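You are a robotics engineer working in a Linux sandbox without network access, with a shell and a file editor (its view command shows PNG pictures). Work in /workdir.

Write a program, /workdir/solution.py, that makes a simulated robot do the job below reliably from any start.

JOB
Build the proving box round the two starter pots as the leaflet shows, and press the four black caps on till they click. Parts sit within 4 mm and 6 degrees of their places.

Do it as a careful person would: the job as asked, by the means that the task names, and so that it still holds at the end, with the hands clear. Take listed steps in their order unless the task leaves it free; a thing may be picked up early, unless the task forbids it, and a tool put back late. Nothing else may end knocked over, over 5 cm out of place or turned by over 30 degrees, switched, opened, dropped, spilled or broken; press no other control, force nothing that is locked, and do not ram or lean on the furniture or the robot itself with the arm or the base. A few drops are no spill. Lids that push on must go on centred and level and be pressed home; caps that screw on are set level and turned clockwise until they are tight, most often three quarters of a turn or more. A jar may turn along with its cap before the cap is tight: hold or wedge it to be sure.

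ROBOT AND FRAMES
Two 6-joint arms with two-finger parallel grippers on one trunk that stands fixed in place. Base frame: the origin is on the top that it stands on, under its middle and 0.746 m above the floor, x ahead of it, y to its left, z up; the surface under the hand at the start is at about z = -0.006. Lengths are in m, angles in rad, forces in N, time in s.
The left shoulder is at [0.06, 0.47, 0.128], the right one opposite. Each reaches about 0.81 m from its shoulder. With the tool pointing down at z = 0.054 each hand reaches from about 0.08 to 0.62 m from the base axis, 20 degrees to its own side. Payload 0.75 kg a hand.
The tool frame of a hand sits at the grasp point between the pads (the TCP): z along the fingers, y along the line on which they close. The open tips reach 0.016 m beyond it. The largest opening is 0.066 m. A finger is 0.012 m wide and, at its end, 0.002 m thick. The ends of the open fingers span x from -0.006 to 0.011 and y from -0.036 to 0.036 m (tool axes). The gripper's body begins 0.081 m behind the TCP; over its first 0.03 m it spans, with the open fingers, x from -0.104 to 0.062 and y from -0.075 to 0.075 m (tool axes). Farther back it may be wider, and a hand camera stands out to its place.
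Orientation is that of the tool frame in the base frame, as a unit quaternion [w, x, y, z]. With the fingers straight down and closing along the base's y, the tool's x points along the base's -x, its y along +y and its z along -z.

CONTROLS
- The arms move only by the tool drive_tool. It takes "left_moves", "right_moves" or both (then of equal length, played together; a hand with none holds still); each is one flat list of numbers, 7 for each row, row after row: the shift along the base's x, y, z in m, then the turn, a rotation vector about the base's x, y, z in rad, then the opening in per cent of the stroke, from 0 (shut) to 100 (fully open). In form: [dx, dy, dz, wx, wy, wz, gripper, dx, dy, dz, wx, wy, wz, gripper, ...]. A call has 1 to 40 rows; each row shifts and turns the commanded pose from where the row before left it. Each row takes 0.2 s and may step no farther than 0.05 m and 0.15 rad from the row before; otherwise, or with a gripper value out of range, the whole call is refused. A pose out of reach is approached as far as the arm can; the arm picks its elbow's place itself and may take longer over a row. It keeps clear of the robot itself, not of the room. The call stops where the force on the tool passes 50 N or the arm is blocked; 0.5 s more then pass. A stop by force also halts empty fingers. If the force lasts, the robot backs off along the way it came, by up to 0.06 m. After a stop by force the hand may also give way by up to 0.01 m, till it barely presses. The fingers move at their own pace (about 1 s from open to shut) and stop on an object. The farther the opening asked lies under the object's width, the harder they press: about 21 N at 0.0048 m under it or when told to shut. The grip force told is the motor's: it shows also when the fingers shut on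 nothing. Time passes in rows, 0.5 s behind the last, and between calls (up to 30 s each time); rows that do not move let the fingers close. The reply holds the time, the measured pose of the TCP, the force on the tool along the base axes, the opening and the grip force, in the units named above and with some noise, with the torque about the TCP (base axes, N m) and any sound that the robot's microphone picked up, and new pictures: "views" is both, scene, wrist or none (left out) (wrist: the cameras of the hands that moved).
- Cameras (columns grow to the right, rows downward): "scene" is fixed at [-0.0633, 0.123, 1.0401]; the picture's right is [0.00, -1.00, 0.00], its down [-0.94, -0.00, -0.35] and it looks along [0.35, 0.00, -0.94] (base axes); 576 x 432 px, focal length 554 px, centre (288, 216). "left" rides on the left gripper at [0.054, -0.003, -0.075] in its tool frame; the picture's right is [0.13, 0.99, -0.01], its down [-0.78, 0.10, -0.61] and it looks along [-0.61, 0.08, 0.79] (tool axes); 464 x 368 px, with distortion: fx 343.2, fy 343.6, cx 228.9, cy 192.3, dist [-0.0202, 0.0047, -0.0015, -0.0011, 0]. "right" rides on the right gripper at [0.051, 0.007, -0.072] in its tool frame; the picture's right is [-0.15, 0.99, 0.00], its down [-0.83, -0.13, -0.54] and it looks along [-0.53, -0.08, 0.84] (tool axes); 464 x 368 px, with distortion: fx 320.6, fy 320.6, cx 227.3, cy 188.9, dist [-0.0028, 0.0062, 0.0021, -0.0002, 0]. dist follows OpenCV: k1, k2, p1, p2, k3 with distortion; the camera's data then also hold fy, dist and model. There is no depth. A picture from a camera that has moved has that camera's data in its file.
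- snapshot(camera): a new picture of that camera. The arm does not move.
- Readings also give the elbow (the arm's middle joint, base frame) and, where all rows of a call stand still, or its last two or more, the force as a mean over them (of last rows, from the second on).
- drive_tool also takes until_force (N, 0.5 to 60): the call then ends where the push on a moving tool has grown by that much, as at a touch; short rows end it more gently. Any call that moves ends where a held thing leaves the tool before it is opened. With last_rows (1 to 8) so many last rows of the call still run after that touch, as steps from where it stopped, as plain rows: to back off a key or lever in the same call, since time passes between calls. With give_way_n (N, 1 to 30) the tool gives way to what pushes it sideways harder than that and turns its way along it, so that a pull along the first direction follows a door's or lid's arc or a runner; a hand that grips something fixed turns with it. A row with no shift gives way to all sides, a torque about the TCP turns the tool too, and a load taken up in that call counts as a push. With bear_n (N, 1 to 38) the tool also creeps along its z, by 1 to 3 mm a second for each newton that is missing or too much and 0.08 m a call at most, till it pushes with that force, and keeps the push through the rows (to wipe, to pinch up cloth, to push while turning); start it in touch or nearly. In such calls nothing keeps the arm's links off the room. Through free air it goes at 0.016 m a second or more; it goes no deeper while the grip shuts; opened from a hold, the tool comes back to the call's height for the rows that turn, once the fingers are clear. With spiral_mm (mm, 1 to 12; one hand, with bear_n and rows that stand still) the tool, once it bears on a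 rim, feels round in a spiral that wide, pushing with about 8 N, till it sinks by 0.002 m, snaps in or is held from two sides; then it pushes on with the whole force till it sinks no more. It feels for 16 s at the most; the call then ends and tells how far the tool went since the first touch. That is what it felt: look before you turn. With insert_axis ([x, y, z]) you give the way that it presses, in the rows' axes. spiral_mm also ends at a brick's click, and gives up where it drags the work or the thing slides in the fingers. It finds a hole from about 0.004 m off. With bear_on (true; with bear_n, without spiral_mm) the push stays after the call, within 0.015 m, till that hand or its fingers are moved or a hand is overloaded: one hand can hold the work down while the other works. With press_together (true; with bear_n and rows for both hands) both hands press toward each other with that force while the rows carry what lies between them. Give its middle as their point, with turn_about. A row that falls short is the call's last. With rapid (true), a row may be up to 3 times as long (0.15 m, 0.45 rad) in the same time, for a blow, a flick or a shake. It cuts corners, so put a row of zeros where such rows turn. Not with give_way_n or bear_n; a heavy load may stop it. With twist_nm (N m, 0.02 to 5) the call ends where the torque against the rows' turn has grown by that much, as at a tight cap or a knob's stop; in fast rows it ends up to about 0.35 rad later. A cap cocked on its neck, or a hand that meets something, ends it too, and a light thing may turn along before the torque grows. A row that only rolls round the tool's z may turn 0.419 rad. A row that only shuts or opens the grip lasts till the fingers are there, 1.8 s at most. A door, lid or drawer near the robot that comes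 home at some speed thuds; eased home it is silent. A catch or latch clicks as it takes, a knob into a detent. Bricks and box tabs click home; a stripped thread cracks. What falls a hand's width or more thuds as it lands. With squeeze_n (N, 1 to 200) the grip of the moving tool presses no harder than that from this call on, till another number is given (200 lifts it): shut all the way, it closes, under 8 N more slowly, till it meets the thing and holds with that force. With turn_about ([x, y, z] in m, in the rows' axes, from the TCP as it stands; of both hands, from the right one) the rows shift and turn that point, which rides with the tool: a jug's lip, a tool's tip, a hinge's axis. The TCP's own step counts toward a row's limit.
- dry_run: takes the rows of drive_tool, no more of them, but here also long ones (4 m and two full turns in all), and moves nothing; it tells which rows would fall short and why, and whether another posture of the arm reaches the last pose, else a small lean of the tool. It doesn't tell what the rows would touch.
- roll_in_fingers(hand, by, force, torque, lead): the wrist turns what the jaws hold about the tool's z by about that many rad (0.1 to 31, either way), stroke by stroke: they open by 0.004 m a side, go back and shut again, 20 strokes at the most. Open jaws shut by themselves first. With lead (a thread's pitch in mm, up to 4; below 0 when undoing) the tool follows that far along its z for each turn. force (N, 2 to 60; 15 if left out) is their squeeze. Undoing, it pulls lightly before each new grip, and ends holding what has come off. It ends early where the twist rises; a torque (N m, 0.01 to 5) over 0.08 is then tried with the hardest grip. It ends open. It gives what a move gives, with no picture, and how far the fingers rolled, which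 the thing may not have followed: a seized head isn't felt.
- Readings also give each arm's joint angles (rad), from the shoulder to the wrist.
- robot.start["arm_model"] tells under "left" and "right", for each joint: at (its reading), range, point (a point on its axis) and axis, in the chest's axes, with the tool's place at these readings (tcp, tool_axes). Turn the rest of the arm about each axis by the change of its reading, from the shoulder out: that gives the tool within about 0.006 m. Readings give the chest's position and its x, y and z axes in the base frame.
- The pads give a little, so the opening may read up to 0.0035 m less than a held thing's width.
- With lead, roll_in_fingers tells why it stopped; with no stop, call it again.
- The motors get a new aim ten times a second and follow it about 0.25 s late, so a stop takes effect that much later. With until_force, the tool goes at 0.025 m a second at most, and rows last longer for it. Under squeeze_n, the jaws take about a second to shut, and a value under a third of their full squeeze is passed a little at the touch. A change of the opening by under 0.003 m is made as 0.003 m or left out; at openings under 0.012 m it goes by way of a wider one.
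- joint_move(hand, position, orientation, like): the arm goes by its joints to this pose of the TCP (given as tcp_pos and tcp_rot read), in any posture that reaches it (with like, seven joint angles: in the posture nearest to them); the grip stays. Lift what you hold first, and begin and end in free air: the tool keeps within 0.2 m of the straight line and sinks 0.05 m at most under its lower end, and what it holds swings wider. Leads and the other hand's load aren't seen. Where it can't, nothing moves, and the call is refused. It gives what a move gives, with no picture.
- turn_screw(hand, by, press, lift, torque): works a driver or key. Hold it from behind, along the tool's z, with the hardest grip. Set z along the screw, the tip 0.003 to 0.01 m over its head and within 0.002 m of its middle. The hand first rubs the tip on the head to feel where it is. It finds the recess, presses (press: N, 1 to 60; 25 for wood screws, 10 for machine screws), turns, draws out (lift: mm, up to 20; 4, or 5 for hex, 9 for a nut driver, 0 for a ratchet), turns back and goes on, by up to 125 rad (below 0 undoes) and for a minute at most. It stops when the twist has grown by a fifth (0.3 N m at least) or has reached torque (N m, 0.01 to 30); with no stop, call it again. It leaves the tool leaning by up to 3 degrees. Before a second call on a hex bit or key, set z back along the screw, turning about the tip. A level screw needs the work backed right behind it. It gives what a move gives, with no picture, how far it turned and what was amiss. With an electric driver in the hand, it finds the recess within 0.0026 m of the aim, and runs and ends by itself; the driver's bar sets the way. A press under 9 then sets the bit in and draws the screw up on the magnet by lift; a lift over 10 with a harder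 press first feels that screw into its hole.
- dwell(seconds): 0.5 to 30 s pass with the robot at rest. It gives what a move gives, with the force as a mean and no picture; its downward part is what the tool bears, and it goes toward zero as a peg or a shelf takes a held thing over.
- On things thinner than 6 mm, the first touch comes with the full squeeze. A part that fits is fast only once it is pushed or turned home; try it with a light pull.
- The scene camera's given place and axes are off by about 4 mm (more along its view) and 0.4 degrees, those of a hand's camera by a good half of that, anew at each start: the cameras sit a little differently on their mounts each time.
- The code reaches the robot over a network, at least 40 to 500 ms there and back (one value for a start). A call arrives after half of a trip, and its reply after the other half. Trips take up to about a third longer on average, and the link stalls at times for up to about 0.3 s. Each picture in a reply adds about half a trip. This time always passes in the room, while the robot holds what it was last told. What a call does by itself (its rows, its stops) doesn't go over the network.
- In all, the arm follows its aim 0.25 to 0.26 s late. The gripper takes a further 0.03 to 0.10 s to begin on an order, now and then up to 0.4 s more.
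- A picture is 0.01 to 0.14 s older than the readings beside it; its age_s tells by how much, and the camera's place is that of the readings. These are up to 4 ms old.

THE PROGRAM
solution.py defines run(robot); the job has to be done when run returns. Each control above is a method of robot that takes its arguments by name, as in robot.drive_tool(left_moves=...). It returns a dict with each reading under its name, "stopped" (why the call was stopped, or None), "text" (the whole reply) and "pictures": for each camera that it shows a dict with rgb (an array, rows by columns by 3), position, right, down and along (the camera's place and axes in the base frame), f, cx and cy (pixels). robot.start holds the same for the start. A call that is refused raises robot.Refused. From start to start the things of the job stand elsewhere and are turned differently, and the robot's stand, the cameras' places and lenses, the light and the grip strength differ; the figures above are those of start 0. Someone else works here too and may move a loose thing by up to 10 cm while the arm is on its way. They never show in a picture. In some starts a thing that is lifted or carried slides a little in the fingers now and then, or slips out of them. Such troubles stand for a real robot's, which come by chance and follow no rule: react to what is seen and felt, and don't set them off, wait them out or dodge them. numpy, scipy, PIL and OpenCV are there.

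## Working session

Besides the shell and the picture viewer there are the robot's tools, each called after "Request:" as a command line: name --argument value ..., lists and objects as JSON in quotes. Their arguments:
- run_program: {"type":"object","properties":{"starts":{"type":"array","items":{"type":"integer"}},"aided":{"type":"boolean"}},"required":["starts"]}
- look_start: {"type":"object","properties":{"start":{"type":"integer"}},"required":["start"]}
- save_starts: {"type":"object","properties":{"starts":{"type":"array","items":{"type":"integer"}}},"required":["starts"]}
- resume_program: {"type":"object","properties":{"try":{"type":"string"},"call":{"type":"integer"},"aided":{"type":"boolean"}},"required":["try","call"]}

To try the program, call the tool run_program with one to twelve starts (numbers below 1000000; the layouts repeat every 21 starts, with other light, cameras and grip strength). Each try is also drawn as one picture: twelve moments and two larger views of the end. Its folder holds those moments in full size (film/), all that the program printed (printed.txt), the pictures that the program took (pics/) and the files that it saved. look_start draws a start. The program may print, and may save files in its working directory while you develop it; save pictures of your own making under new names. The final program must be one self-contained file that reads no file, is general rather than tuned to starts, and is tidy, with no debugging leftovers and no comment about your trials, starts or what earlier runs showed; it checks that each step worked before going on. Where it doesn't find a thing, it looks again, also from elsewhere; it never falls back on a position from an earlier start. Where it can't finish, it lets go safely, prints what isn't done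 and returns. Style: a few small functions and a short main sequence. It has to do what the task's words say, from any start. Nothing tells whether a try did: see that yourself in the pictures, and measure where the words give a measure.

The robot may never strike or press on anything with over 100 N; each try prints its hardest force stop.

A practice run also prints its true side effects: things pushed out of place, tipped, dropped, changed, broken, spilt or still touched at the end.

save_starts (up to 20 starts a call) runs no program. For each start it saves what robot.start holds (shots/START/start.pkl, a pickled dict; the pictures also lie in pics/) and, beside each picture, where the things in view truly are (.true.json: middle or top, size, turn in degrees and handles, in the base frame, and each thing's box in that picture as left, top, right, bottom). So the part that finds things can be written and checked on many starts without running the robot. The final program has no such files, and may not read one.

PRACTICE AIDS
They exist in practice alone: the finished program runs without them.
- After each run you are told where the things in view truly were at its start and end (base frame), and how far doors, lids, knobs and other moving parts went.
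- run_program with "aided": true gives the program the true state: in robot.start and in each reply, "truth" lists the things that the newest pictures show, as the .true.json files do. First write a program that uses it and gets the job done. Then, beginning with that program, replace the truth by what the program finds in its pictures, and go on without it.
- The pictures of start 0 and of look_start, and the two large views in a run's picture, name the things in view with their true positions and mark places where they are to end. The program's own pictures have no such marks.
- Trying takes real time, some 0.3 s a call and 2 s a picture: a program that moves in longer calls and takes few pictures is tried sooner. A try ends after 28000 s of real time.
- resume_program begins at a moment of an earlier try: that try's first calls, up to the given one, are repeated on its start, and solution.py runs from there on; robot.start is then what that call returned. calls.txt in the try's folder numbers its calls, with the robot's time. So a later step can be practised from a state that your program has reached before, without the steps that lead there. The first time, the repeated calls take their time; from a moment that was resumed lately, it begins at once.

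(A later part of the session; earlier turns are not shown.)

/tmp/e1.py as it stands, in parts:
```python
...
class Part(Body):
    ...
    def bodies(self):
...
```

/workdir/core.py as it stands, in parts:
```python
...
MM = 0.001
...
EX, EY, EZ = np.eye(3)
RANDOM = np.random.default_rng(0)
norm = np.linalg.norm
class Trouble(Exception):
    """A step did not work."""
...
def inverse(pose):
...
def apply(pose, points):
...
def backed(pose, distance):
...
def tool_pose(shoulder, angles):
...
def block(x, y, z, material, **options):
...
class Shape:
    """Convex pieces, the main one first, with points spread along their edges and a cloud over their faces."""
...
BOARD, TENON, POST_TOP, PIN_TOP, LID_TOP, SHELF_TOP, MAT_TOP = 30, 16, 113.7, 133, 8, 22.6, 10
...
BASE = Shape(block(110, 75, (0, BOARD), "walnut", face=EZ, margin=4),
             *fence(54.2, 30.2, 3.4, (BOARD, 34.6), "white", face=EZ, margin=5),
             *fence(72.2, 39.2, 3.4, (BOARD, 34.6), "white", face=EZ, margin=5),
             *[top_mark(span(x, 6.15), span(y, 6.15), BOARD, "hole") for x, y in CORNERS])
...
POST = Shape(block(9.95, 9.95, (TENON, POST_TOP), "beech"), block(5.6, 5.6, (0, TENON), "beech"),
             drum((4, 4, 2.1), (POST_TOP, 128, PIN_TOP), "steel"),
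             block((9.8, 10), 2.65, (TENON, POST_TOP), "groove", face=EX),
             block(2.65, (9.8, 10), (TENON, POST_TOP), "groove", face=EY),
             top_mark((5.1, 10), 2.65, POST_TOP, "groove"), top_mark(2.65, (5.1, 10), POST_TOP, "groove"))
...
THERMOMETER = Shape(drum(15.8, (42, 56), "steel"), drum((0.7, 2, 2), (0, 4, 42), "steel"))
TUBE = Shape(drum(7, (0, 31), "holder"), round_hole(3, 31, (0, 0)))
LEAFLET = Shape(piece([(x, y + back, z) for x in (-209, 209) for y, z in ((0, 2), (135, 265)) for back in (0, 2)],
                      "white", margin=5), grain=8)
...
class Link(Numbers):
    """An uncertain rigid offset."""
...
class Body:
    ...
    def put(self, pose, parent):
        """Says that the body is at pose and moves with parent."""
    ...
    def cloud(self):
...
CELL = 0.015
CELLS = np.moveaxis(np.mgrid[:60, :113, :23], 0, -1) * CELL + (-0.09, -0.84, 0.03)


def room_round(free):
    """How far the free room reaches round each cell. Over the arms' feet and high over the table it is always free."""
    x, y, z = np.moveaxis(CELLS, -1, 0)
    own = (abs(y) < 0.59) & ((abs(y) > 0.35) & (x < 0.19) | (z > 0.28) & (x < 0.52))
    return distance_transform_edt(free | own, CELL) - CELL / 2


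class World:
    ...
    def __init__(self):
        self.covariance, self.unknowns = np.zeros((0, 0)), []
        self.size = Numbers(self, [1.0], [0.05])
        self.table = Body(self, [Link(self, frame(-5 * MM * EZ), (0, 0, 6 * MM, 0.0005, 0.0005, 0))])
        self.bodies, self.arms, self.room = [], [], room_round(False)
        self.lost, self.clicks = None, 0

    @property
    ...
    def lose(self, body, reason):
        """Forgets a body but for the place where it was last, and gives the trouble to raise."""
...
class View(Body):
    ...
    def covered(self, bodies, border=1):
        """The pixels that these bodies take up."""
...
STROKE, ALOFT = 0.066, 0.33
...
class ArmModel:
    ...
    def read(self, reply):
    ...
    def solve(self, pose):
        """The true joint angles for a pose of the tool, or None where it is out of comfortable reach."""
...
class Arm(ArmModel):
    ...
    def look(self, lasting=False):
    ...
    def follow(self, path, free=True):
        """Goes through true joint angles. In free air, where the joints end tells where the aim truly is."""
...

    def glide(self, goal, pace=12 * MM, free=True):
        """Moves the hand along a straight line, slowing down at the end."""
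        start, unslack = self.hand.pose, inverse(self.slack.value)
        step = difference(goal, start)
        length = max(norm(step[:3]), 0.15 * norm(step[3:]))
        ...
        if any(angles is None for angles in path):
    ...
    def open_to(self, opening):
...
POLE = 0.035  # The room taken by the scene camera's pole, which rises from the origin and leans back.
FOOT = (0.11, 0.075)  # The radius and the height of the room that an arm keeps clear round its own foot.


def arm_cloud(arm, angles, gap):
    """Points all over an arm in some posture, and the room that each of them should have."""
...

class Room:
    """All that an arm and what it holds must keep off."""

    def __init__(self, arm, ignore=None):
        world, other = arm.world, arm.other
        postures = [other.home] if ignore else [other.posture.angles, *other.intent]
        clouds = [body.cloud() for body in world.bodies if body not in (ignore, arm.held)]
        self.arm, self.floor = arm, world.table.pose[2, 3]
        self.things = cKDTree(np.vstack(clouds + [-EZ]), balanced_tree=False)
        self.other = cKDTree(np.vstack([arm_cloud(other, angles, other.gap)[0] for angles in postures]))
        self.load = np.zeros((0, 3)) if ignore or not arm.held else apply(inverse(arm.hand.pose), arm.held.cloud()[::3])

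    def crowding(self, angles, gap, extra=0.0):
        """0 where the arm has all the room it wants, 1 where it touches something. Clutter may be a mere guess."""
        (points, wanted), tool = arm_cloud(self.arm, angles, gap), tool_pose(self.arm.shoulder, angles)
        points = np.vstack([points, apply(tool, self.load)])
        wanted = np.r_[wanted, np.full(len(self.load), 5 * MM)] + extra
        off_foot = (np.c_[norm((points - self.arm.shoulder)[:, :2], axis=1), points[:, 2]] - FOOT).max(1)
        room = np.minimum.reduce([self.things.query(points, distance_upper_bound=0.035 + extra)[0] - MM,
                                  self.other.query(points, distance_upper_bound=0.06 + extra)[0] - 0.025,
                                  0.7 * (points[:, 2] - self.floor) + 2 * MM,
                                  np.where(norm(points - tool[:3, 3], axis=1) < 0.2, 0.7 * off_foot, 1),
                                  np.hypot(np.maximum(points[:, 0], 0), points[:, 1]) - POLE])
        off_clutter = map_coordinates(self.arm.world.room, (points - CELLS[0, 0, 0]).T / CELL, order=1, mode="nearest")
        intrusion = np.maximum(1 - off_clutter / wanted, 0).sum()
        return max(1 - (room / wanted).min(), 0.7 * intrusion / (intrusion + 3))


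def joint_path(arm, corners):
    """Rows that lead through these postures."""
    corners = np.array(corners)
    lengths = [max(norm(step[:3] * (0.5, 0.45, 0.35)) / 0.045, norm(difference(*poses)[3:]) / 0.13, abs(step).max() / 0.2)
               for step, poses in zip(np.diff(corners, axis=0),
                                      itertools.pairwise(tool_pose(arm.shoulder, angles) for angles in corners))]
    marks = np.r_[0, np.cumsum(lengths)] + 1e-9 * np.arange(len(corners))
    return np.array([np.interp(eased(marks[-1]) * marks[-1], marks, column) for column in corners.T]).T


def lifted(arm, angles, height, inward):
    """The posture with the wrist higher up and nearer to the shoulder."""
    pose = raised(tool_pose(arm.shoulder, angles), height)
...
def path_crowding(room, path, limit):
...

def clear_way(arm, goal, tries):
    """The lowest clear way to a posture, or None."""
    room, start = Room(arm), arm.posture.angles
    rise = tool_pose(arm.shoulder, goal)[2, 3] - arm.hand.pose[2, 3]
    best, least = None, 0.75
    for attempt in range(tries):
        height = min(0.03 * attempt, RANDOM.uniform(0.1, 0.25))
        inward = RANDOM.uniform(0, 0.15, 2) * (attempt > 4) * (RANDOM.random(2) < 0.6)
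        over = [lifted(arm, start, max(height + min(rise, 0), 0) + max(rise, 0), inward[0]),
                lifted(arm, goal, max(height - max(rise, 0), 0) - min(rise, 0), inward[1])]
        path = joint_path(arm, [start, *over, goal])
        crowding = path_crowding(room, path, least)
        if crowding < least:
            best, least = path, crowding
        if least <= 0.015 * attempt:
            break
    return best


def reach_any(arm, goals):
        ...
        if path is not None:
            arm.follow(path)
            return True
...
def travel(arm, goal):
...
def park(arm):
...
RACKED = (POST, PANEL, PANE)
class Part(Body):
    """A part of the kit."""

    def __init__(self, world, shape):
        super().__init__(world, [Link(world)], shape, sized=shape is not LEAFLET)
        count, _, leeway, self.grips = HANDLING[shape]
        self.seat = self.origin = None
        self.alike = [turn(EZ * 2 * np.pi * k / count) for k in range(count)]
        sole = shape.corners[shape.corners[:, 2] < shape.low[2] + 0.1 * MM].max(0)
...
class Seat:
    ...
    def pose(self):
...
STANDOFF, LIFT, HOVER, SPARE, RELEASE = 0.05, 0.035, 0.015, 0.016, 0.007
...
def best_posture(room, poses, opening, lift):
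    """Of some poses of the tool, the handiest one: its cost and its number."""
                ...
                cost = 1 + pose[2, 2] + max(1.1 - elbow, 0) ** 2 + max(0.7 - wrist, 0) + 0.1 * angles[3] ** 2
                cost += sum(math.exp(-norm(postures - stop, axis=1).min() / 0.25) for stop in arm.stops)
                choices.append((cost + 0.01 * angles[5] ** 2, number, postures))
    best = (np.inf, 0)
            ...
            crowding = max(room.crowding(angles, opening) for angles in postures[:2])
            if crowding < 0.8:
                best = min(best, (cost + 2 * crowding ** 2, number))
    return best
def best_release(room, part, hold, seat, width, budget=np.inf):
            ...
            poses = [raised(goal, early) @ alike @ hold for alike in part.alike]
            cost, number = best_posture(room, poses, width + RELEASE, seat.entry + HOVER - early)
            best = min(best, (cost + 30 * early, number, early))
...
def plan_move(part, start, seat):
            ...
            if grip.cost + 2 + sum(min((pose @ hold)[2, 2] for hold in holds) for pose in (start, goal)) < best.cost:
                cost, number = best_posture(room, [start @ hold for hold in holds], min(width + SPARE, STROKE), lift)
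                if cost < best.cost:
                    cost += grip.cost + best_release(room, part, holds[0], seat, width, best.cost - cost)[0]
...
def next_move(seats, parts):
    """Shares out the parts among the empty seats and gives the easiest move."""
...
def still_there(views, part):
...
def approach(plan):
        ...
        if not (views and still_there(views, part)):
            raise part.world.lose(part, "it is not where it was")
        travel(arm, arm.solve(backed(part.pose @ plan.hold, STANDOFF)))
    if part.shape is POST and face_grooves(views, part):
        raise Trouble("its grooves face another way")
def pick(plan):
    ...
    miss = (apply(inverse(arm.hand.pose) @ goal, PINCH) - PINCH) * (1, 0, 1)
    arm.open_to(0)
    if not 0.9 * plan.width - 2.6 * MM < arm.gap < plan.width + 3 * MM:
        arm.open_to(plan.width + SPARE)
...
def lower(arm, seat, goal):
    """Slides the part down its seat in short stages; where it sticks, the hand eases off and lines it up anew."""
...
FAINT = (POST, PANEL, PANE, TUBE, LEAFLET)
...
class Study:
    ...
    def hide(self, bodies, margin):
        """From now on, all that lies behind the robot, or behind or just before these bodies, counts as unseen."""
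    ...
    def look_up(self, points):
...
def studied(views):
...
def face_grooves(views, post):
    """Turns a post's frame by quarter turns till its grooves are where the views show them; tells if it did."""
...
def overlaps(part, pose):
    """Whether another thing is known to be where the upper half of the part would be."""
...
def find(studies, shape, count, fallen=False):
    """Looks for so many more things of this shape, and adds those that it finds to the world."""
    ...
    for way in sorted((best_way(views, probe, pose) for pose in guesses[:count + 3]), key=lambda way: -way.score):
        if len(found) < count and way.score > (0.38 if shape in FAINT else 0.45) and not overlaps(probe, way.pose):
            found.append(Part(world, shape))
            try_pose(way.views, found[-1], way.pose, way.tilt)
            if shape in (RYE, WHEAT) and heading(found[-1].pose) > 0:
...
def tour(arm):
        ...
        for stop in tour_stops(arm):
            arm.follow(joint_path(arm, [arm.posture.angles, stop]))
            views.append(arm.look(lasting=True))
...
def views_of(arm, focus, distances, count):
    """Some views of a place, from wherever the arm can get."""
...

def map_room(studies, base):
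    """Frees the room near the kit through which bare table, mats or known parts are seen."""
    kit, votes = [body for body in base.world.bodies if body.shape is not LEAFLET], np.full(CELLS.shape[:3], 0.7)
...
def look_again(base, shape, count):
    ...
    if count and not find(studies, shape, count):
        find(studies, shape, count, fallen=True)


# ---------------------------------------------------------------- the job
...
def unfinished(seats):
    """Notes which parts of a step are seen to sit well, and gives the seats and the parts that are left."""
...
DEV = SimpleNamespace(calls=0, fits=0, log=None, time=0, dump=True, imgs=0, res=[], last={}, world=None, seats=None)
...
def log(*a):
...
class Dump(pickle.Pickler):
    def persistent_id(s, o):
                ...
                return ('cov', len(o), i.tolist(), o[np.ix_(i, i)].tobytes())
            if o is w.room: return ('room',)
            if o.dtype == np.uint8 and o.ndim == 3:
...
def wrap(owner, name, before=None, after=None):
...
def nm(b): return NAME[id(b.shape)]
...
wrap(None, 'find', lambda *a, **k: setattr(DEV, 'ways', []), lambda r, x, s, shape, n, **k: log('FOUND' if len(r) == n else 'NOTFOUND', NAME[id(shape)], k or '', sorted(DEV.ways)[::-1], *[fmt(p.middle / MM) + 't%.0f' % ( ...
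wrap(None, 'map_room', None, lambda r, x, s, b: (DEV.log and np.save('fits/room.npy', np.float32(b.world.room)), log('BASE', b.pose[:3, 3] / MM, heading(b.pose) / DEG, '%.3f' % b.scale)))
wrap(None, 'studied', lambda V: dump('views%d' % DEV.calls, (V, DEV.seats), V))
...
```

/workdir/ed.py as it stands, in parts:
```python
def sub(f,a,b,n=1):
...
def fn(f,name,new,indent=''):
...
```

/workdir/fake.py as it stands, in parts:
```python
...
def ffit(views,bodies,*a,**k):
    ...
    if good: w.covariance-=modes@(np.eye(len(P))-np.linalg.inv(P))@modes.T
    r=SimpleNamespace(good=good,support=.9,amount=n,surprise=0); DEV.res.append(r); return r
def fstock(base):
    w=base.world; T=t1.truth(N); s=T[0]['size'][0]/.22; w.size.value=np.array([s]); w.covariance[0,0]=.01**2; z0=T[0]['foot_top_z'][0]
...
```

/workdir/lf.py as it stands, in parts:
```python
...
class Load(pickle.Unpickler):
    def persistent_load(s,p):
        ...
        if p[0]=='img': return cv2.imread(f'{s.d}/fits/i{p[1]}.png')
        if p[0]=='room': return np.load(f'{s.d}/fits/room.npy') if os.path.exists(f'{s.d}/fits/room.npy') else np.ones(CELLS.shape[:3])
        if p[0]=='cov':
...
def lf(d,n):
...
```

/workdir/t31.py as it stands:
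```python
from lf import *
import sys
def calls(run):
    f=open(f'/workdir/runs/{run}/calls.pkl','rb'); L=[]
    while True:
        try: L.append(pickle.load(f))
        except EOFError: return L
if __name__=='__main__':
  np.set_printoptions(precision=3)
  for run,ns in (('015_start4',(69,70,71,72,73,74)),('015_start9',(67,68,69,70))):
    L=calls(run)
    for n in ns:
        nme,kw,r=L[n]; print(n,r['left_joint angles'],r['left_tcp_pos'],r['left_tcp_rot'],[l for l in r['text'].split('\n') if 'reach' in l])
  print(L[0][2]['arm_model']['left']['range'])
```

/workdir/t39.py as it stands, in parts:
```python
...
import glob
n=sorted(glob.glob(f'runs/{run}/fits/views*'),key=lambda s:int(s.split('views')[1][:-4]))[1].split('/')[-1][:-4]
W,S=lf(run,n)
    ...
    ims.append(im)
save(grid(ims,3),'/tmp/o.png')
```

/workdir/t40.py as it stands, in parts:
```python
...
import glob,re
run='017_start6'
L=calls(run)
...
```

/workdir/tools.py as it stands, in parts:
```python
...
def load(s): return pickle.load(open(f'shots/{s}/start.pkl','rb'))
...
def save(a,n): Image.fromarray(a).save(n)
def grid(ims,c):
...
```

```bash
cd /workdir && cat > t41.py <<'E'
from t31 import *
import glob,re
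def first(run):
    ns=sorted(int(s.split('views')[1][:-4]) for s in glob.glob(f'runs/{run}/fits/views*'))
    fs=sorted(int(s.split('fill')[1][:-4]) for s in glob.glob(f'runs/{run}/fits/fill*'))
    V,S=lf(run,'views%d'%ns[1]); S2,_=lf(run,'fill%d'%fs[0]); base=S[0].ground; w=base.world
    for b in S2[0].ground.world.bodies:
        if b.shape is not BASE: p=Part(w,b.shape); p.put(b.pose,w.table); w.bodies.append(p)
    return core.studied(V),base
if __name__=='__main__':
  ims=[]
  for s in sys.argv[1:]:
    studies,base=first('017_start'+s); w=base.world
    kit=[b for b in w.bodies]; votes=np.zeros(CELLS.shape[:3]); 
    G=np.moveaxis(np.mgrid[:240,:452,:1],0,-1)[:,:,0]*CELL/4+(-.09-.375*CELL,-.84-.375*CELL,0); col=[]
    for st in studies:
        st.hide([],0); numbers,shown=st.look_up(CELLS)
        votes+=shown*np.where(st.view.covered(kit,15).ravel(),-.6,np.where(st.bare,-1.3,1))[numbers]
        n,sh=st.look_up(G); col.append(np.where(sh[...,None],st.view.rgb.reshape(-1,3)[n],np.nan).astype(np.float16))
    mos=np.nan_to_num(np.nanmedian(col,0)).astype(np.uint8); row=[mos]
    for prior in (.7,-1.5):
        ev=np.cumsum(np.clip(votes+prior,-3,2)*np.exp(-CELLS[...,2]/.06),2); h=np.uint8((ev.argmax(2)+1)*(ev.max(2)>0)); h=cv2.medianBlur(h,3)
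        row.append(cv2.applyColorMap(cv2.resize(h*11,None,fx=4,fy=4,interpolation=0),cv2.COLORMAP_JET)[...,::-1]//2+mos//2)
    ims+=[r[::-1,::-1] for r in row]
  save(grid(ims,3),'/tmp/o.png')
E
python3 t41.py 6 14 15 4 8 2>&1 | grep -v -i warn | tail -3
```

```text
  mos=np.nan_to_num(np.nanmedian(col,0)).astype(np.uint8); row=[mos]
```

View /tmp/o.png

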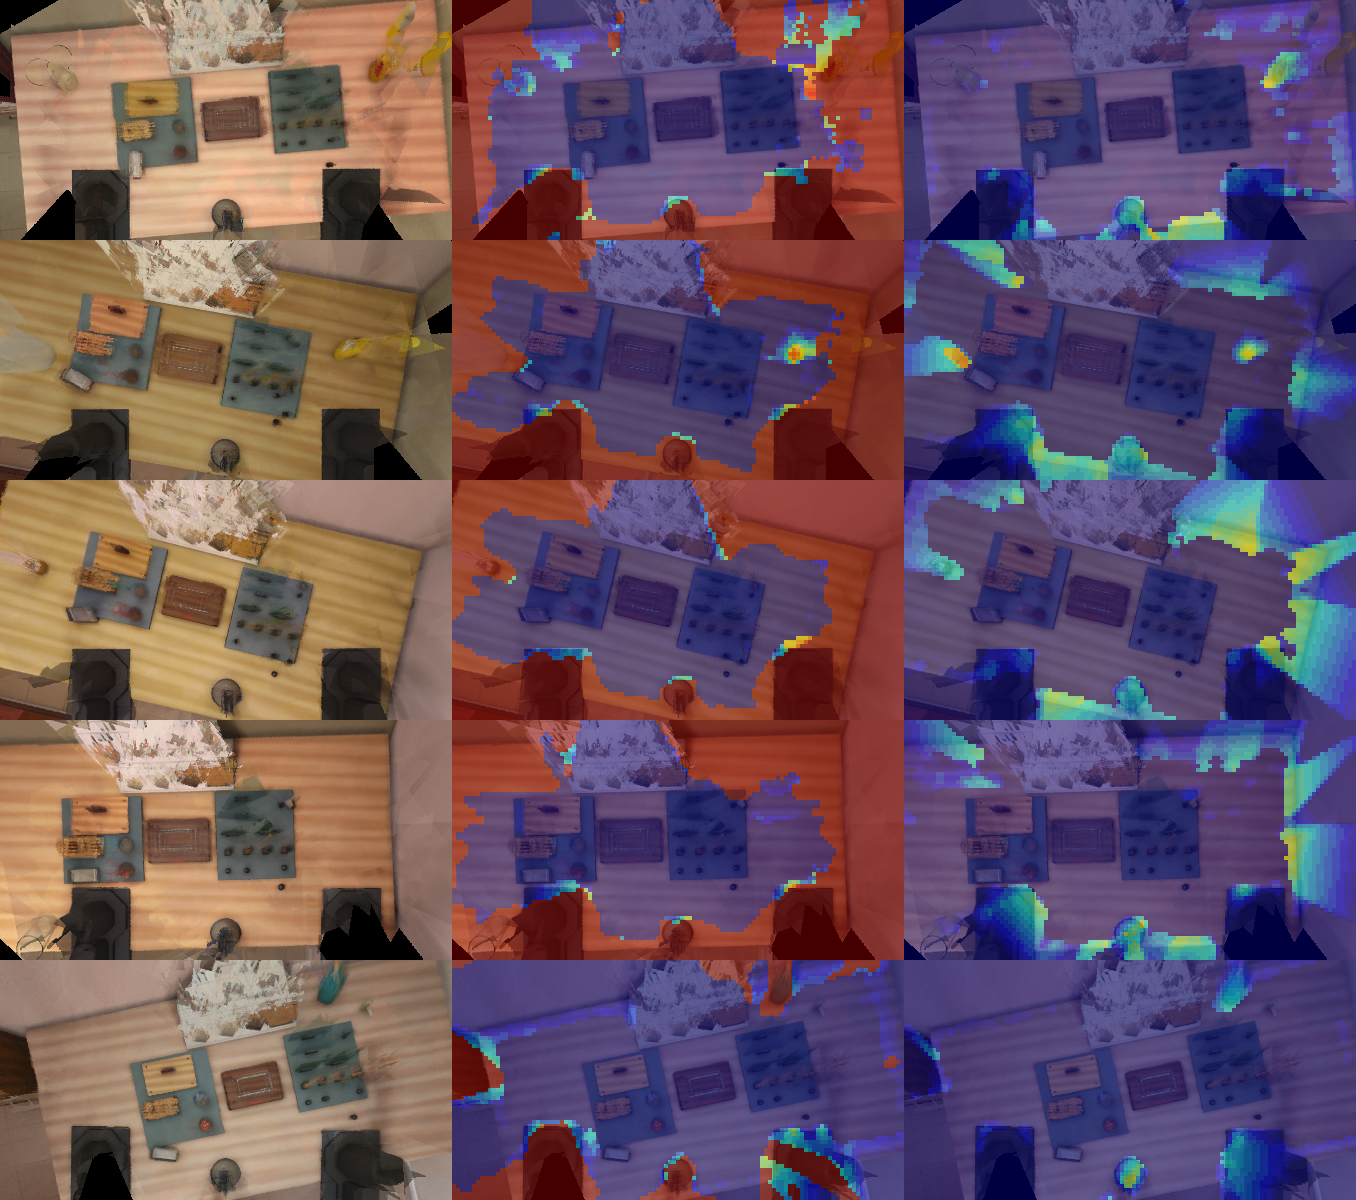

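```bash
cd /workdir; for d in runs/01[457]_start*; do awk -v d=${d#runs/} '/PLAN/{p=$5" "$6} /TROUBLE/&&/slipped|not where|missed/{s=$0; sub(/.*TROUBLE/,"",s); print d, $1, p, substr(s,1,95)}' $d/dev.txt; done; echo; cat runs/017*/dev.txt | grep PLAN | awk '{for(i=5;i<=NF;i++) if($i=="lean") print $(i-1), $5,$6}' | sort -rn | head -12 | tr '\n' ';'; echo; cat runs/017*/dev.txt | grep -B1 picked | grep settle | sed 's/.*-> \[//; s/\].*//' | awk '{printf "%.1f\n", sqrt($1*$1+$2*$2+$3*$3)}' | sort -rn | head -14 | tr '\n' ' '; grep -h "FOUND THERM" runs/017*/dev.txt | grep -v NOT | cut -d' ' -f5- | cut -c1-80
```

```text
014_start1 [563 cap 4  the base is not where it was @ lose<track_seat<observe_anew<line_up<enter
014_start1 [807 cap 1  it is not where it was let go @ lose<inspect<move<fill
014_start1 [837 cap 1  the fingers missed it @ lose<pick<move<fill
014_start1 [879 cap 1  it is not where it was let go @ lose<inspect<move<fill
014_start1 [925 cap 1  it is not where it was let go @ lose<inspect<move<fill
014_start1 [973 cap 1  it is not where it was let go @ lose<inspect<move<fill
014_start1 [1006 cap 3  the base is not where it was @ lose<track_seat<observe_anew<line_up<enter
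014_start2 [74 water dish  it is not where it was @ lose<approach<pick<move<fill
014_start2 [592 front pane  the fingers missed it @ lose<pick<move<fill
014_start2 [624 front pane  it is not where it was @ lose<approach<pick<move<fill
014_start2 [645 front pane  the fingers missed it @ lose<pick<move<fill
015_start10 [123 rye pot  it is not where it was @ lose<approach<pick<move<fill
015_start10 [176 wheat pot  it slipped out of the fingers @ lose<heed<send<follow<glide
015_start13 [652 cap 4  it is not where it was @ lose<approach<pick<move<fill
015_start8 [76 water dish  it is not where it was @ lose<approach<pick<move<fill
017_start12 [142 rye pot  it is not where it was @ lose<approach<pick<move<fill
017_start15 [79 water dish  it is not where it was @ lose<approach<pick<move<fill
017_start19 [788 thermometer right  it slipped out of the fingers @ lose<heed<send<follow<travel<bring_over
017_start4 [687 cap 3  it is not where it was @ lose<approach<pick<move<fill
017_start5 [545 cap 3  it is not where it was @ lose<approach<pick<move<fill
017_start6 [148 rye pot  the fingers missed it @ lose<pick<move<fill

2.93 back pane;2.92 thermometer right;2.89 thermometer right;2.82 thermometer right;2.62 thermometer right;2.53 thermometer right;2.34 front pane;2.29 back pane;2.22 back pane;2.21 right end;2.18 right end;2.17 front pane;
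8.7 6.5 5.3 4.4 2.6 2.3 2.3 2.2 2.2 2.2 2.1 2.1 2.0 2.0 THERMOMETER  [66, 34, 29, 18] [121.4 -239.7 0.2]t180
THERMOMETER  [49, 26, 24, 20] [516.0 -452.5 17.3]t92
THERMOMETER  [65, 34, 30, 26] [432.6 -225.8 25.8]t93
THERMOMETER  [64, 34, 30, 26] [399.9 -287.0 19.1]t92
THERMOMETER  [69, 30, 28, 15] [417.6 -343.4 20.4]t92
THERMOMETER {'fallen': True} [46, 30, 30, 29] [251.1 -769.1 12.7]t90
THERMOMETER  [70, 25, 24, 13] [480.9 -236.5 18.2]t91
THERMOMETER  [69, 25, 20, 17] [418.1 -200.8 19.0]t90
THERMOMETER  [71, 35, 33, 28] [448.2 -418.0 25.9]t90
THERMOMETER  [56, 24, 21, 15] [630.0 -521.6 3.4]t91
THERMOMETER  [58, 32, 26, 22] [431.5 -135.6 22.0]t92
```

```bash
cd /workdir && cat > e1.py <<'E'
from ed import *
# world: two maps
sub('c_world','''CELLS = np.moveaxis(np.mgrid[:60, :113, :23], 0, -1) * CELL + (-0.09, -0.84, 0.03)
''','''CELLS = np.moveaxis(np.mgrid[:60, :113, :23], 0, -1) * CELL + (-0.09, -0.84, 0.03)
OVER_FEET = (abs(abs(CELLS[..., 1]) - 0.47) < 0.12) & (CELLS[..., 0] < 0.19)
OVERHEAD = (abs(CELLS[..., 1]) < 0.59) & (CELLS[..., 0] < 0.52) & (CELLS[..., 2] > 0.28)
''')
fn('c_world','room_round','''
def room_round(free):
    """How far the free room reaches round each cell."""
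    return distance_transform_edt(free | OVER_FEET | OVERHEAD, CELL) - CELL / 2
''')
sub('c_world','''        self.bodies, self.arms, self.room = [], [], room_round(False)
        self.lost, self.clicks = None, 0
''','''        self.bodies, self.arms, self.lost, self.clicks = [], [], None, 0
        self.clutter, self.off_kit = np.zeros(CELLS.shape[:3]), np.inf
        self.off_unknown, self.off_clutter = room_round(False), np.ones(CELLS.shape[:3])
''')
sub('b_shapes','''LEAFLET = Shape(''','''HOLDER = Shape(block(22, 11, (0, 14), "holder"))
LEAFLET = Shape(''')
fn('f_plan','Room','''
class Room:
    """All that an arm and what it holds must keep off."""

    def __init__(self, arm, ignore=None):
        world, other = arm.world, arm.other
        postures = [other.home] if ignore else [other.posture.angles, *other.intent]
        clouds = [body.cloud() for body in world.bodies if body not in (ignore, arm.held)]
        clouds += [apply(body.origin, HOLDER.cloud) for body in world.bodies if body.seat and body.shape in RACKED]
        self.arm, self.floor = arm, world.table.pose[2, 3] + MAT_TOP * MM * world.scale
        self.things = cKDTree(np.vstack(clouds + [-EZ]), balanced_tree=False)
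        self.other = cKDTree(np.vstack([arm_cloud(other, angles, other.gap)[0] for angles in postures]))
        self.load = np.zeros((0, 3)) if ignore or not arm.held else apply(inverse(arm.hand.pose), arm.held.cloud()[::3])

    def near(self, part, pose):
        """The same room, with a lower floor if the part rests on the bare table in this pose."""
        room = copy.copy(self)
        room.floor = min(self.floor, apply(pose, part.shape.corners * part.scale)[:, 2].min())
        return room

    def crowding(self, angles, gap, extra=0.0):
        """0 where the arm has all the room it wants, 1 where it touches something."""
        (points, wanted), tool = arm_cloud(self.arm, angles, gap), tool_pose(self.arm.shoulder, angles)
        points = np.vstack([points, apply(tool, self.load)])
        wanted = np.r_[wanted, np.full(len(self.load), 5 * MM)] + extra
        off_foot = (np.c_[norm((points - self.arm.shoulder)[:, :2], axis=1), points[:, 2]] - FOOT).max(1)
        room = np.minimum.reduce([self.things.query(points, distance_upper_bound=0.035 + extra)[0] - MM,
                                  self.other.query(points, distance_upper_bound=0.06 + extra)[0] - 0.025,
                                  0.7 * (points[:, 2] - self.floor) + 0.5 * MM,
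                                  np.where(norm(points - tool[:3, 3], axis=1) < 0.2, 0.7 * off_foot, 1),
                                  np.hypot(np.maximum(points[:, 0], 0), points[:, 1]) - POLE])
        return max(1 - (room / wanted).min(), self.misgiving(angles, points, wanted))

    def misgiving(self, angles, points, wanted):
        """The crowding by what may be there: in unseen room, where clutter shows, or where the arm was stopped."""
        world, cells = self.arm.world, (points - CELLS[0, 0, 0]).T / CELL
        unknown, clutter = (np.maximum(1 - map_coordinates(room, cells, order=1, mode="nearest") / wanted, 0).sum()
                            for room in (world.off_unknown, world.off_clutter))
        stops = [0.78 - norm(angles - stop) ** 2 for stop in self.arm.stops]
        return max(0.68 * unknown / (unknown + 10), 0.78 * clutter / (clutter + 1), *stops)
''')
sub('f_plan','def joint_path(arm, corners):','def joint_path(arm, corners, pace=1.0):')
sub('f_plan','np.r_[0, np.cumsum(lengths)] + 1e-9','np.r_[0, np.cumsum(lengths)] / pace + 1e-9')
fn('f_plan','clear_way','''
def clear_way(arm, goal, tries):
    """The lowest clear way to a posture, or None. A narrow way is gone slowly."""
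    room, start = Room(arm), arm.posture.angles
    rise = tool_pose(arm.shoulder, goal)[2, 3] - arm.hand.pose[2, 3]
    best, least = None, TOO_CROWDED
    for attempt in range(tries):
        height = min(0.03 * attempt, RANDOM.uniform(0.1, 0.25))
        inward = RANDOM.uniform(0, 0.15, 2) * (attempt > 4) * (RANDOM.random(2) < 0.6)
        corners = [start, lifted(arm, start, max(height + min(rise, 0), 0) + max(rise, 0), inward[0]),
                   lifted(arm, goal, max(height - max(rise, 0), 0) - min(rise, 0), inward[1]), goal]
        crowding = path_crowding(room, joint_path(arm, corners), least)
        if crowding < least:
            best, least = joint_path(arm, corners, 1 if crowding < 0.55 else 0.3), crowding
        if least <= 0.01 * attempt:
            break
    return best
''')
sub('f_plan','''round its own foot.
''','''round its own foot.
TOO_CROWDED = 0.8
''')
sub('f_plan','arm.follow(path)','arm.traverse(path)',2)
sub('l_survey','arm.follow(joint_path','arm.traverse(joint_path')
sub('e_arm','''    def glide(self''','''    def traverse(self, path):
        """Follows a way through free air. Where it is stopped, the arm goes back the way it came."""
        way, stops = np.vstack([self.posture.angles, path]), len(self.stops)
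        try:
            self.follow(path)
        finally:
            if len(self.stops) > stops:
                self.follow(way[norm(way - self.posture.angles, axis=1).argmin()::-1])

    def glide(self''')
sub('i_moves','''                cost += sum(math.exp(-norm(postures - stop, axis=1).min() / 0.25) for stop in arm.stops)
''','')
sub('i_moves','''            if crowding < 0.8:
                best = min(best, (cost + 2 * crowding ** 2, number))''','''            if crowding < TOO_CROWDED:
                best = min(best, (cost + 2 * crowding ** 2 + 25 * max(crowding - 0.63, 0), number))''')
sub('i_moves','best_posture(room, poses, width + RELEASE,','best_posture(room.near(part, goal), poses, width + RELEASE,')
sub('i_moves','''                cost, number = best_posture(room, [start @ hold for hold in holds], min(width + SPARE, STROKE), lift)
''','''                poses = [start @ hold for hold in holds]
                cost, number = best_posture(room.near(part, start), poses, min(width + SPARE, STROKE), lift)
''')
fn('l_survey','map_room','''
def map_clutter(studies, world):
    """Counts for each cell the views that show something unknown there, less those that see through it."""
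    for study in studies:
        study.hide([], 0)
        (numbers, shown), known = study.look_up(CELLS), study.view.covered(world.bodies, 15).ravel()
        world.clutter += shown * np.where(known, -0.6, np.where(study.bare, -1.3, 1))[numbers]


def over_clutter(votes):
    """The cells that lie over all that seems to stand on the table."""
    evidence = np.cumsum(np.clip(votes, -3, 2) * np.exp(-CELLS[..., 2] / 0.06) * ~OVER_FEET, 2)
    heights = np.uint8((evidence.argmax(2) + 1) * (evidence.max(2) > 0))
    heights = cv2.dilate(cv2.medianBlur(heights, 3), np.ones((3, 3), np.uint8))
    return np.arange(CELLS.shape[2]) >= heights[..., None]


def free_room(base):
    """Frees the room near the kit for the arms, as far as it was seen to be empty."""
    world, heights = base.world, CELLS[..., 2]
    kit = np.vstack([body.cloud()[::5, :2] for body in world.bodies if body.shape is not LEAFLET])
    world.off_kit = np.minimum(world.off_kit, cKDTree(kit).query(CELLS[:, :, :1, :2])[0])
    near = (world.off_kit < 0.2) & (abs(apply(inverse(base.pose), CELLS)[..., :2]) < (0.76, 0.33)).all(-1)
    world.off_unknown = room_round(near & (over_clutter(world.clutter + 0.7) | (world.off_kit < 0.04)))
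    world.off_clutter = room_round(over_clutter(world.clutter - 1.5) | (heights < np.where(world.off_kit < 0.03, 0.13, 0.05)))
''')
sub('l_survey','''    map_room(studies, base)
''','''    map_clutter(studies, base.world)
    free_room(base)
''')
sub('l_survey','''        find(studies, shape, count, fallen=True)
''','''        find(studies, shape, count, fallen=True)
    free_room(base)
''')
sub('k_find','''        if len(found) < count and way.score > (0.38 if shape in FAINT else 0.45) and not overlaps(probe, way.pose):
            found.append(Part(world, shape))
''','''        margin = way.score - (0.38 if shape in FAINT else 0.45)
        if len(found) < count and margin > 0 and not overlaps(probe, way.pose):
            found.append(Part(world, shape, doubtful=margin < 0.06))
''')
sub('h_parts','''    def __init__(self, world, shape):
        super().__init__(world, [Link(world)]''','''    def __init__(self, world, shape, doubtful=False):
        super().__init__(world, [Link(world)]''')
sub('h_parts','''        self.seat = self.origin = None
''','''        self.seat, self.origin, self.doubtful = None, None, doubtful
''')
fn('j_handle','approach','''
def check_on(arm, part, needed):
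    """Makes sure from a few sides that a part is where it is thought to be."""
    views = views_of(arm, part.middle, (0.2, 0.32), 3) or views_of(arm, part.middle, (0.32, 0.5), 3)
    if not still_there(views, part) if views else needed:
        raise part.world.lose(part, "it is not where it was")


def approach(plan):
    """Brings the open hand near its grip and makes sure that the part is still there."""
    arm, part = plan.arm, plan.part
    park(arm.other)
    arm.opening = STROKE
    if part.doubtful:
        check_on(arm, part, False)
    travel(arm, arm.solve(backed(part.pose @ plan.hold, STANDOFF)))
    if not still_there([arm.look()], part):
        check_on(arm, part, True)
        travel(arm, arm.solve(backed(part.pose @ plan.hold, STANDOFF)))
    if part.shape is POST and face_grooves(views, part):
        raise Trouble("its grooves face another way")
''')
sub('j_handle','''        raise part.world.lose(part, "it is not where it was")
''','''        raise part.world.lose(part, "it is not where it was")
    return views
''')
sub('j_handle','''    if not still_there([arm.look()], part):
        check_on(arm, part, True)
''','''    if not still_there(views := [arm.look()], part):
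        views = check_on(arm, part, True)
''')
sub('j_handle','''    arm.open_to(0)
    if not 0.9''','''    if norm(miss) > 3.5 * MM:
        arm.stops.append(arm.posture.angles)
        arm.glide(backed(goal, STANDOFF))
        raise Trouble("something is in the fingers' way")
    arm.open_to(0)
    if not 0.9''')
sub('z_dev',"if o is w.room: return ('room',)","""if o is w.off_unknown: return ('room',)
            if o is w.off_clutter: return ('clutter',)""")
sub('z_dev',"wrap(None, 'map_room', None, lambda r, x, s, b: (DEV.log and np.save('fits/room.npy', np.float32(b.world.room)),","""wrap(None, 'joint_path', None, lambda r, x, arm, c, pace=0: pace and setattr(DEV, 'least', sys._getframe(2).f_locals['crowding']))
wrap(None, 'clear_way', None, lambda r, x, arm, goal, n: r is not None and DEV.least > .55 and log('  SLOW', arm.name, DEV.least, len(r), sys._getframe(3).f_code.co_name))
wrap(None, 'free_room', None, lambda r, x, b: (DEV.log and [np.save('fits/room.npy', np.float32(b.world.off_unknown)), np.save('fits/clutter.npy', np.float32(b.world.off_clutter))],""")
E
python3 e1.py && python3 - <<'E'
s=open('/workdir/lf.py').read()
s=s.replace("""        if p[0]=='room': return np.load(f'{s.d}/fits/room.npy') if os.path.exists(f'{s.d}/fits/room.npy')""","""        if p[0] in('room','clutter'): return np.load(f'{s.d}/fits/{p[0]}.npy') if os.path.exists(f'{s.d}/fits/{p[0]}.npy')""")
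s=s.replace("    return r\ndef show","""    w=a.world
    if hasattr(w,'room'): w.off_unknown,w.off_clutter,w.off_kit=w.room,np.ones(CELLS.shape[:3]),np.inf
    w.clutter=np.zeros(CELLS.shape[:3])
    return r
def show""")
open('/workdir/lf.py','w').write(s)
E
grep -n "room\|origin" fake.py; cat fake.py | head -70
```

```text
31:    core.survey(base); w.room=w.room*0+1; return True
"""kinematic fake robot; the stock comes from the real survey logs (cached) or from truth"""
from lf import *
import core,t1
class Fake:
    Refused=RuntimeError
    def __init__(s,n):
        s.start=load(n); s.r=dict(s.start); s.r['stopped']=None; s.q={}; s.aim={}; s.sh={}; s.sg={}; s.rows=0; s.width=0
        for a in('left','right'):
            m=ArmModel(World(),a,s.start); s.q[a]=m.posture.readings; s.sh[a]=m.shoulder; s.sg[a]=m.signs; s.aim[a]=tool_pose(m.shoulder,s.q[a]-.0026*gravity_torques(m.shoulder,s.q[a]))
    def drive_tool(s,**kw):
        for a in('left','right'):
            for row in np.reshape(kw.get(a+'_moves',[]),(-1,7)):
                assert norm(row[:3])<=.05 and norm(row[3:6])<=.15 and 0<=row[6]<=100
                s.aim[a]=stepped(s.aim[a],row[:6]); q=joint_angles(s.sh[a],s.aim[a]); assert abs(q-s.q[a]).max()<.7,(q,s.q[a]); g=gravity_torques(s.sh[a],q); q=q+.0026*g; P=PLAY+.0008*abs(g); s.q[a]=np.clip(s.q[a],q-P,q+P)
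                s.r[a+'_finger_gap']=row[6]*.00066 or s.width; s.rows+=1; s.r['time']+=.2
            s.r[a+'_joint angles']=np.insert(s.q[a]*s.sg[a],2,0); s.r[a+'_tcp_pos']=tool_pose(s.sh[a],s.q[a])[:3,3]
        s.r['time']+=.7
        return dict(s.r,text='')
def ffit(views,bodies,*a,**k):
    w=bodies[0].world; modes=free_modes(views,bodies); P=np.eye(modes.shape[1]); n=0
    for _,e in expected_edges(views,bodies,modes): P+=e.rates.T*e.precision@e.rates; n+=e.weight.sum()
    good=n>4 and (not a or a[0]<.9)
    if good: w.covariance-=modes@(np.eye(len(P))-np.linalg.inv(P))@modes.T
    r=SimpleNamespace(good=good,support=.9,amount=n,surprise=0); DEV.res.append(r); return r
def fstock(base):
    w=base.world; T=t1.truth(N); s=T[0]['size'][0]/.22; w.size.value=np.array([s]); w.covariance[0,0]=.01**2; z0=T[0]['foot_top_z'][0]
    for t in T:
        if t['name'] not in SH: continue
        sh=SHAPES[SH[t['name']]]; b=base if sh is BASE else Part(w,sh); R=rot(EZ*t['yaw']*DEG)@rot(EY*round(t['tilt']/90)*np.pi/2)
        b.put(frame(t['centre']-R@(sh.low+sh.high)/2*s+EZ*(-.005-z0),R),w.table); b.loosen((1,1,.5*(sh is not BASE)),(0,0,.5),frame(b.middle)); w.bodies.append(b)
    core.survey(base); w.room=w.room*0+1; return True
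core.fit=ffit; core.take_stock=fstock; core.colour_match=lambda *a:1; core.face_grooves=lambda *a:0; core.studied=lambda v:v
def flook(base,shape,count):
    if shape is not CAP and shape is not THERMOMETER: raise Trouble('fake')
    for k in range(count): b=Part(base.world,shape); b.put(base.pose@frame((.2+.05*k,-.07,.01+.016*(shape is not CAP)),rot(EY*np.pi/2*(shape is not CAP))),base.world.table); base.world.bodies.append(b)
core.look_again=flook
core.wrap(Arm,'bear',None,lambda r,x,s,*f:setattr(s.world,'clicks',s.world.clicks+1))
core.wrap(None,'pick',lambda p:setattr(F,'width',p.width))
if __name__=='__main__':
    for N in map(int,sys.argv[1:]):
        F=Fake(N); T=t1.truth(N); t1_=t1.truth; t1.truth=lambda n:T; os.makedirs(f'/tmp/f{N}',exist_ok=True); os.chdir(f'/tmp/f{N}'); DEV.calls=0; core.run(F); os.chdir('/workdir'); t1.truth=t1_
        L=open(f'/tmp/f{N}/dev.txt').read().split('\n'); print(N,'|'.join(l.split('PLAN')[1].split('[')[0].replace('lean ','').replace('left ','L').replace('right ','R') for l in L if 'PLAN' in l),L[-2][:95]); print('\n'.join([l[:150] for l in L if 'TROUBLE' in l][:4]))
```

```bash
cd /workdir && python3 - <<'E'
from ed import *
sub('f_plan','''        clouds += [apply(body.origin, HOLDER.cloud) for body in world.bodies if body.seat and body.shape in RACKED]
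''','''        clouds += [apply(body.origin, HOLDER.cloud) for body in world.bodies if body.shape in RACKED and body.origin is not None]
''')
E
sed -i 's/w.room=w.room\*0+1/w.off_unknown=w.off_unknown*0+1/' fake.py
cat > t42.py <<'E'
from t41 import *
def maps(run):
    f=f'/tmp/maps_{run}.npy'
    if not os.path.exists(f):
        st,base=first(run); core.map_clutter(st,base.world); core.free_room(base); np.save(f,np.float32([base.world.off_unknown,base.world.off_clutter]))
    return np.load(f)
if __name__=='__main__':
  for s in sys.argv[1:]:
    run='017_start'+s; M=maps(run); old={int(l[1:].split()[0]):l.split('lean')[0].split()[-1] for l in open(f'runs/{run}/dev.txt') if 'PLAN' in l}; out=[]
    for n in sorted(int(s.split('fill')[1][:-4]) for s in glob.glob(f'runs/{run}/fits/fill*')):
        if n not in old: continue
        S,seats=lf(run,'fill%d'%n); w=S[0].ground.world; w.off_unknown,w.off_clutter=M
        empty,loose=unfinished(seats)
        try: p=next_move(seats,loose); T=p.part.pose@p.hold; out.append('%s%s %s>%.2f'%(nm(p.part)[:4].lower(),'!'*(p.seat.name=='table'),old[n],p.cost)+(' roll%.2f'%T[2,1])*(p.part.shape is THERMOMETER)) if abs(p.cost-float(old[n]))>.15 or p.part.shape is THERMOMETER else 0
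        except Trouble: out.append('FAIL%d'%n)
    print(s,' | '.join(out),flush=True)
E
(python3 t42.py 6 14 15 4 8 > /tmp/a.txt 2>&1 &); python3 t42.py 5 9 11 12 19; sleep 20; cat /tmp/a.txt
```

```text
5 rye 0.73>0.01 | post 0.58>0.13 | post 0.60>0.13 | post 1.02>0.13 | pane 0.60>0.28 | pane 1.98>5.05 | pane 2.10>1.15 | pane 2.17>1.39 | cap 0.57>0.38 | cap 0.76>0.41 | cap 0.81>0.63 | ther! 2.53>1.31 roll-0.25
9 post 0.97>0.60 | post 0.99>0.60 | pane 1.28>0.89 | pane 0.83>0.47 | pane 1.54>0.67 | lid 0.03>3.37 | cap 0.45>0.22 | cap 1.05>0.73 | ther 1.92>1.46 roll-0.00
Still running in the background as job /tmp/bash_jobs.1000/b48f2fcb74fa (pid 8401).
```

```bash
tail -n +3 /tmp/bash_jobs.1000/b48f2fcb74fa/stdout; tail -3 /tmp/bash_jobs.1000/b48f2fcb74fa/stderr; cd /workdir
```

```text
11 post 1.06>0.52 | post 1.48>0.53 | pane 0.67>0.38 | pane 2.12>1.76 | pane 2.22>0.90 | pane 2.34>1.51 | cap 0.37>0.19 | cap 0.51>0.19 | cap 0.74>0.53 | cap 0.88>0.54 | FAIL814 | ther 1.12>0.95 roll-0.00
12 dish 0.83>0.44 | shel 0.76>0.39 | rye 0.39>0.17 | whea 0.62>0.24 | post 0.28>0.12 | pane 0.50>0.03 | pane 0.97>0.64 | lid 1.24>0.40 | cap 0.29>0.66 | cap 0.47>0.91 | ther 1.99>5.53 roll0.26
19 dish 1.03>0.13 | post 1.40>0.58 | pane 1.96>2.38 | pane 1.07>0.25 | pane 1.09>0.38 | cap 0.91>0.67 | ther! 2.89>4.38 roll0.26 | ther 2.11>6.04 roll0.26 | ther 2.11>6.04 roll0.26
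6 dish 0.36>0.20 | shel 0.29>0.10 | whea 0.50>0.21 | post 1.10>0.58 | pane 1.65>1.31 | pane 0.90>0.24 | pane 0.99>0.24 | cap 0.61>0.32 | ther 1.93>5.88 roll0.00
14 dish 0.53>0.16 | post 0.84>0.34 | post 1.27>0.53 | pane 0.72>0.43 | pane 2.21>1.86 | pane 1.91>1.07 | pane 2.29>1.69 | cap 0.28>0.11 | cap 1.24>1.08 | ther 2.82>2.80 roll0.00
15 post 0.36>0.18 | post 0.90>0.18 | post 1.08>0.63 | post 1.50>0.63 | pane 0.82>0.50 | pane 2.18>1.90 | pane 1.92>0.93 | pane 2.12>1.44 | cap 0.33>0.16 | cap 0.45>0.30 | cap 1.22>1.04 | ther! 2.92>0.03 roll0.00
4 post 0.55>0.09 | post 0.55>0.14 | post 1.08>0.14 | post 1.28>0.91 | pane 0.47>0.24 | pane 1.78>1.38 | pane 1.52>0.98 | pane 2.93>1.67 | lid 0.03>0.25 | cap 0.34>0.12 | cap 0.74>0.39 | cap 0.86>0.59 | ther 2.62>2.19 roll-0.26
8 dish 1.30>0.82 | shel 0.50>0.27 | rye 0.29>0.14 | whea 0.71>0.31 | pane 0.57>0.07 | pane 0.96>0.14 | lid 1.44>0.39 | lid 1.44>0.39 | ther! 0.59>0.87 roll0.00 | ther 1.33>1.09 roll0.04
```

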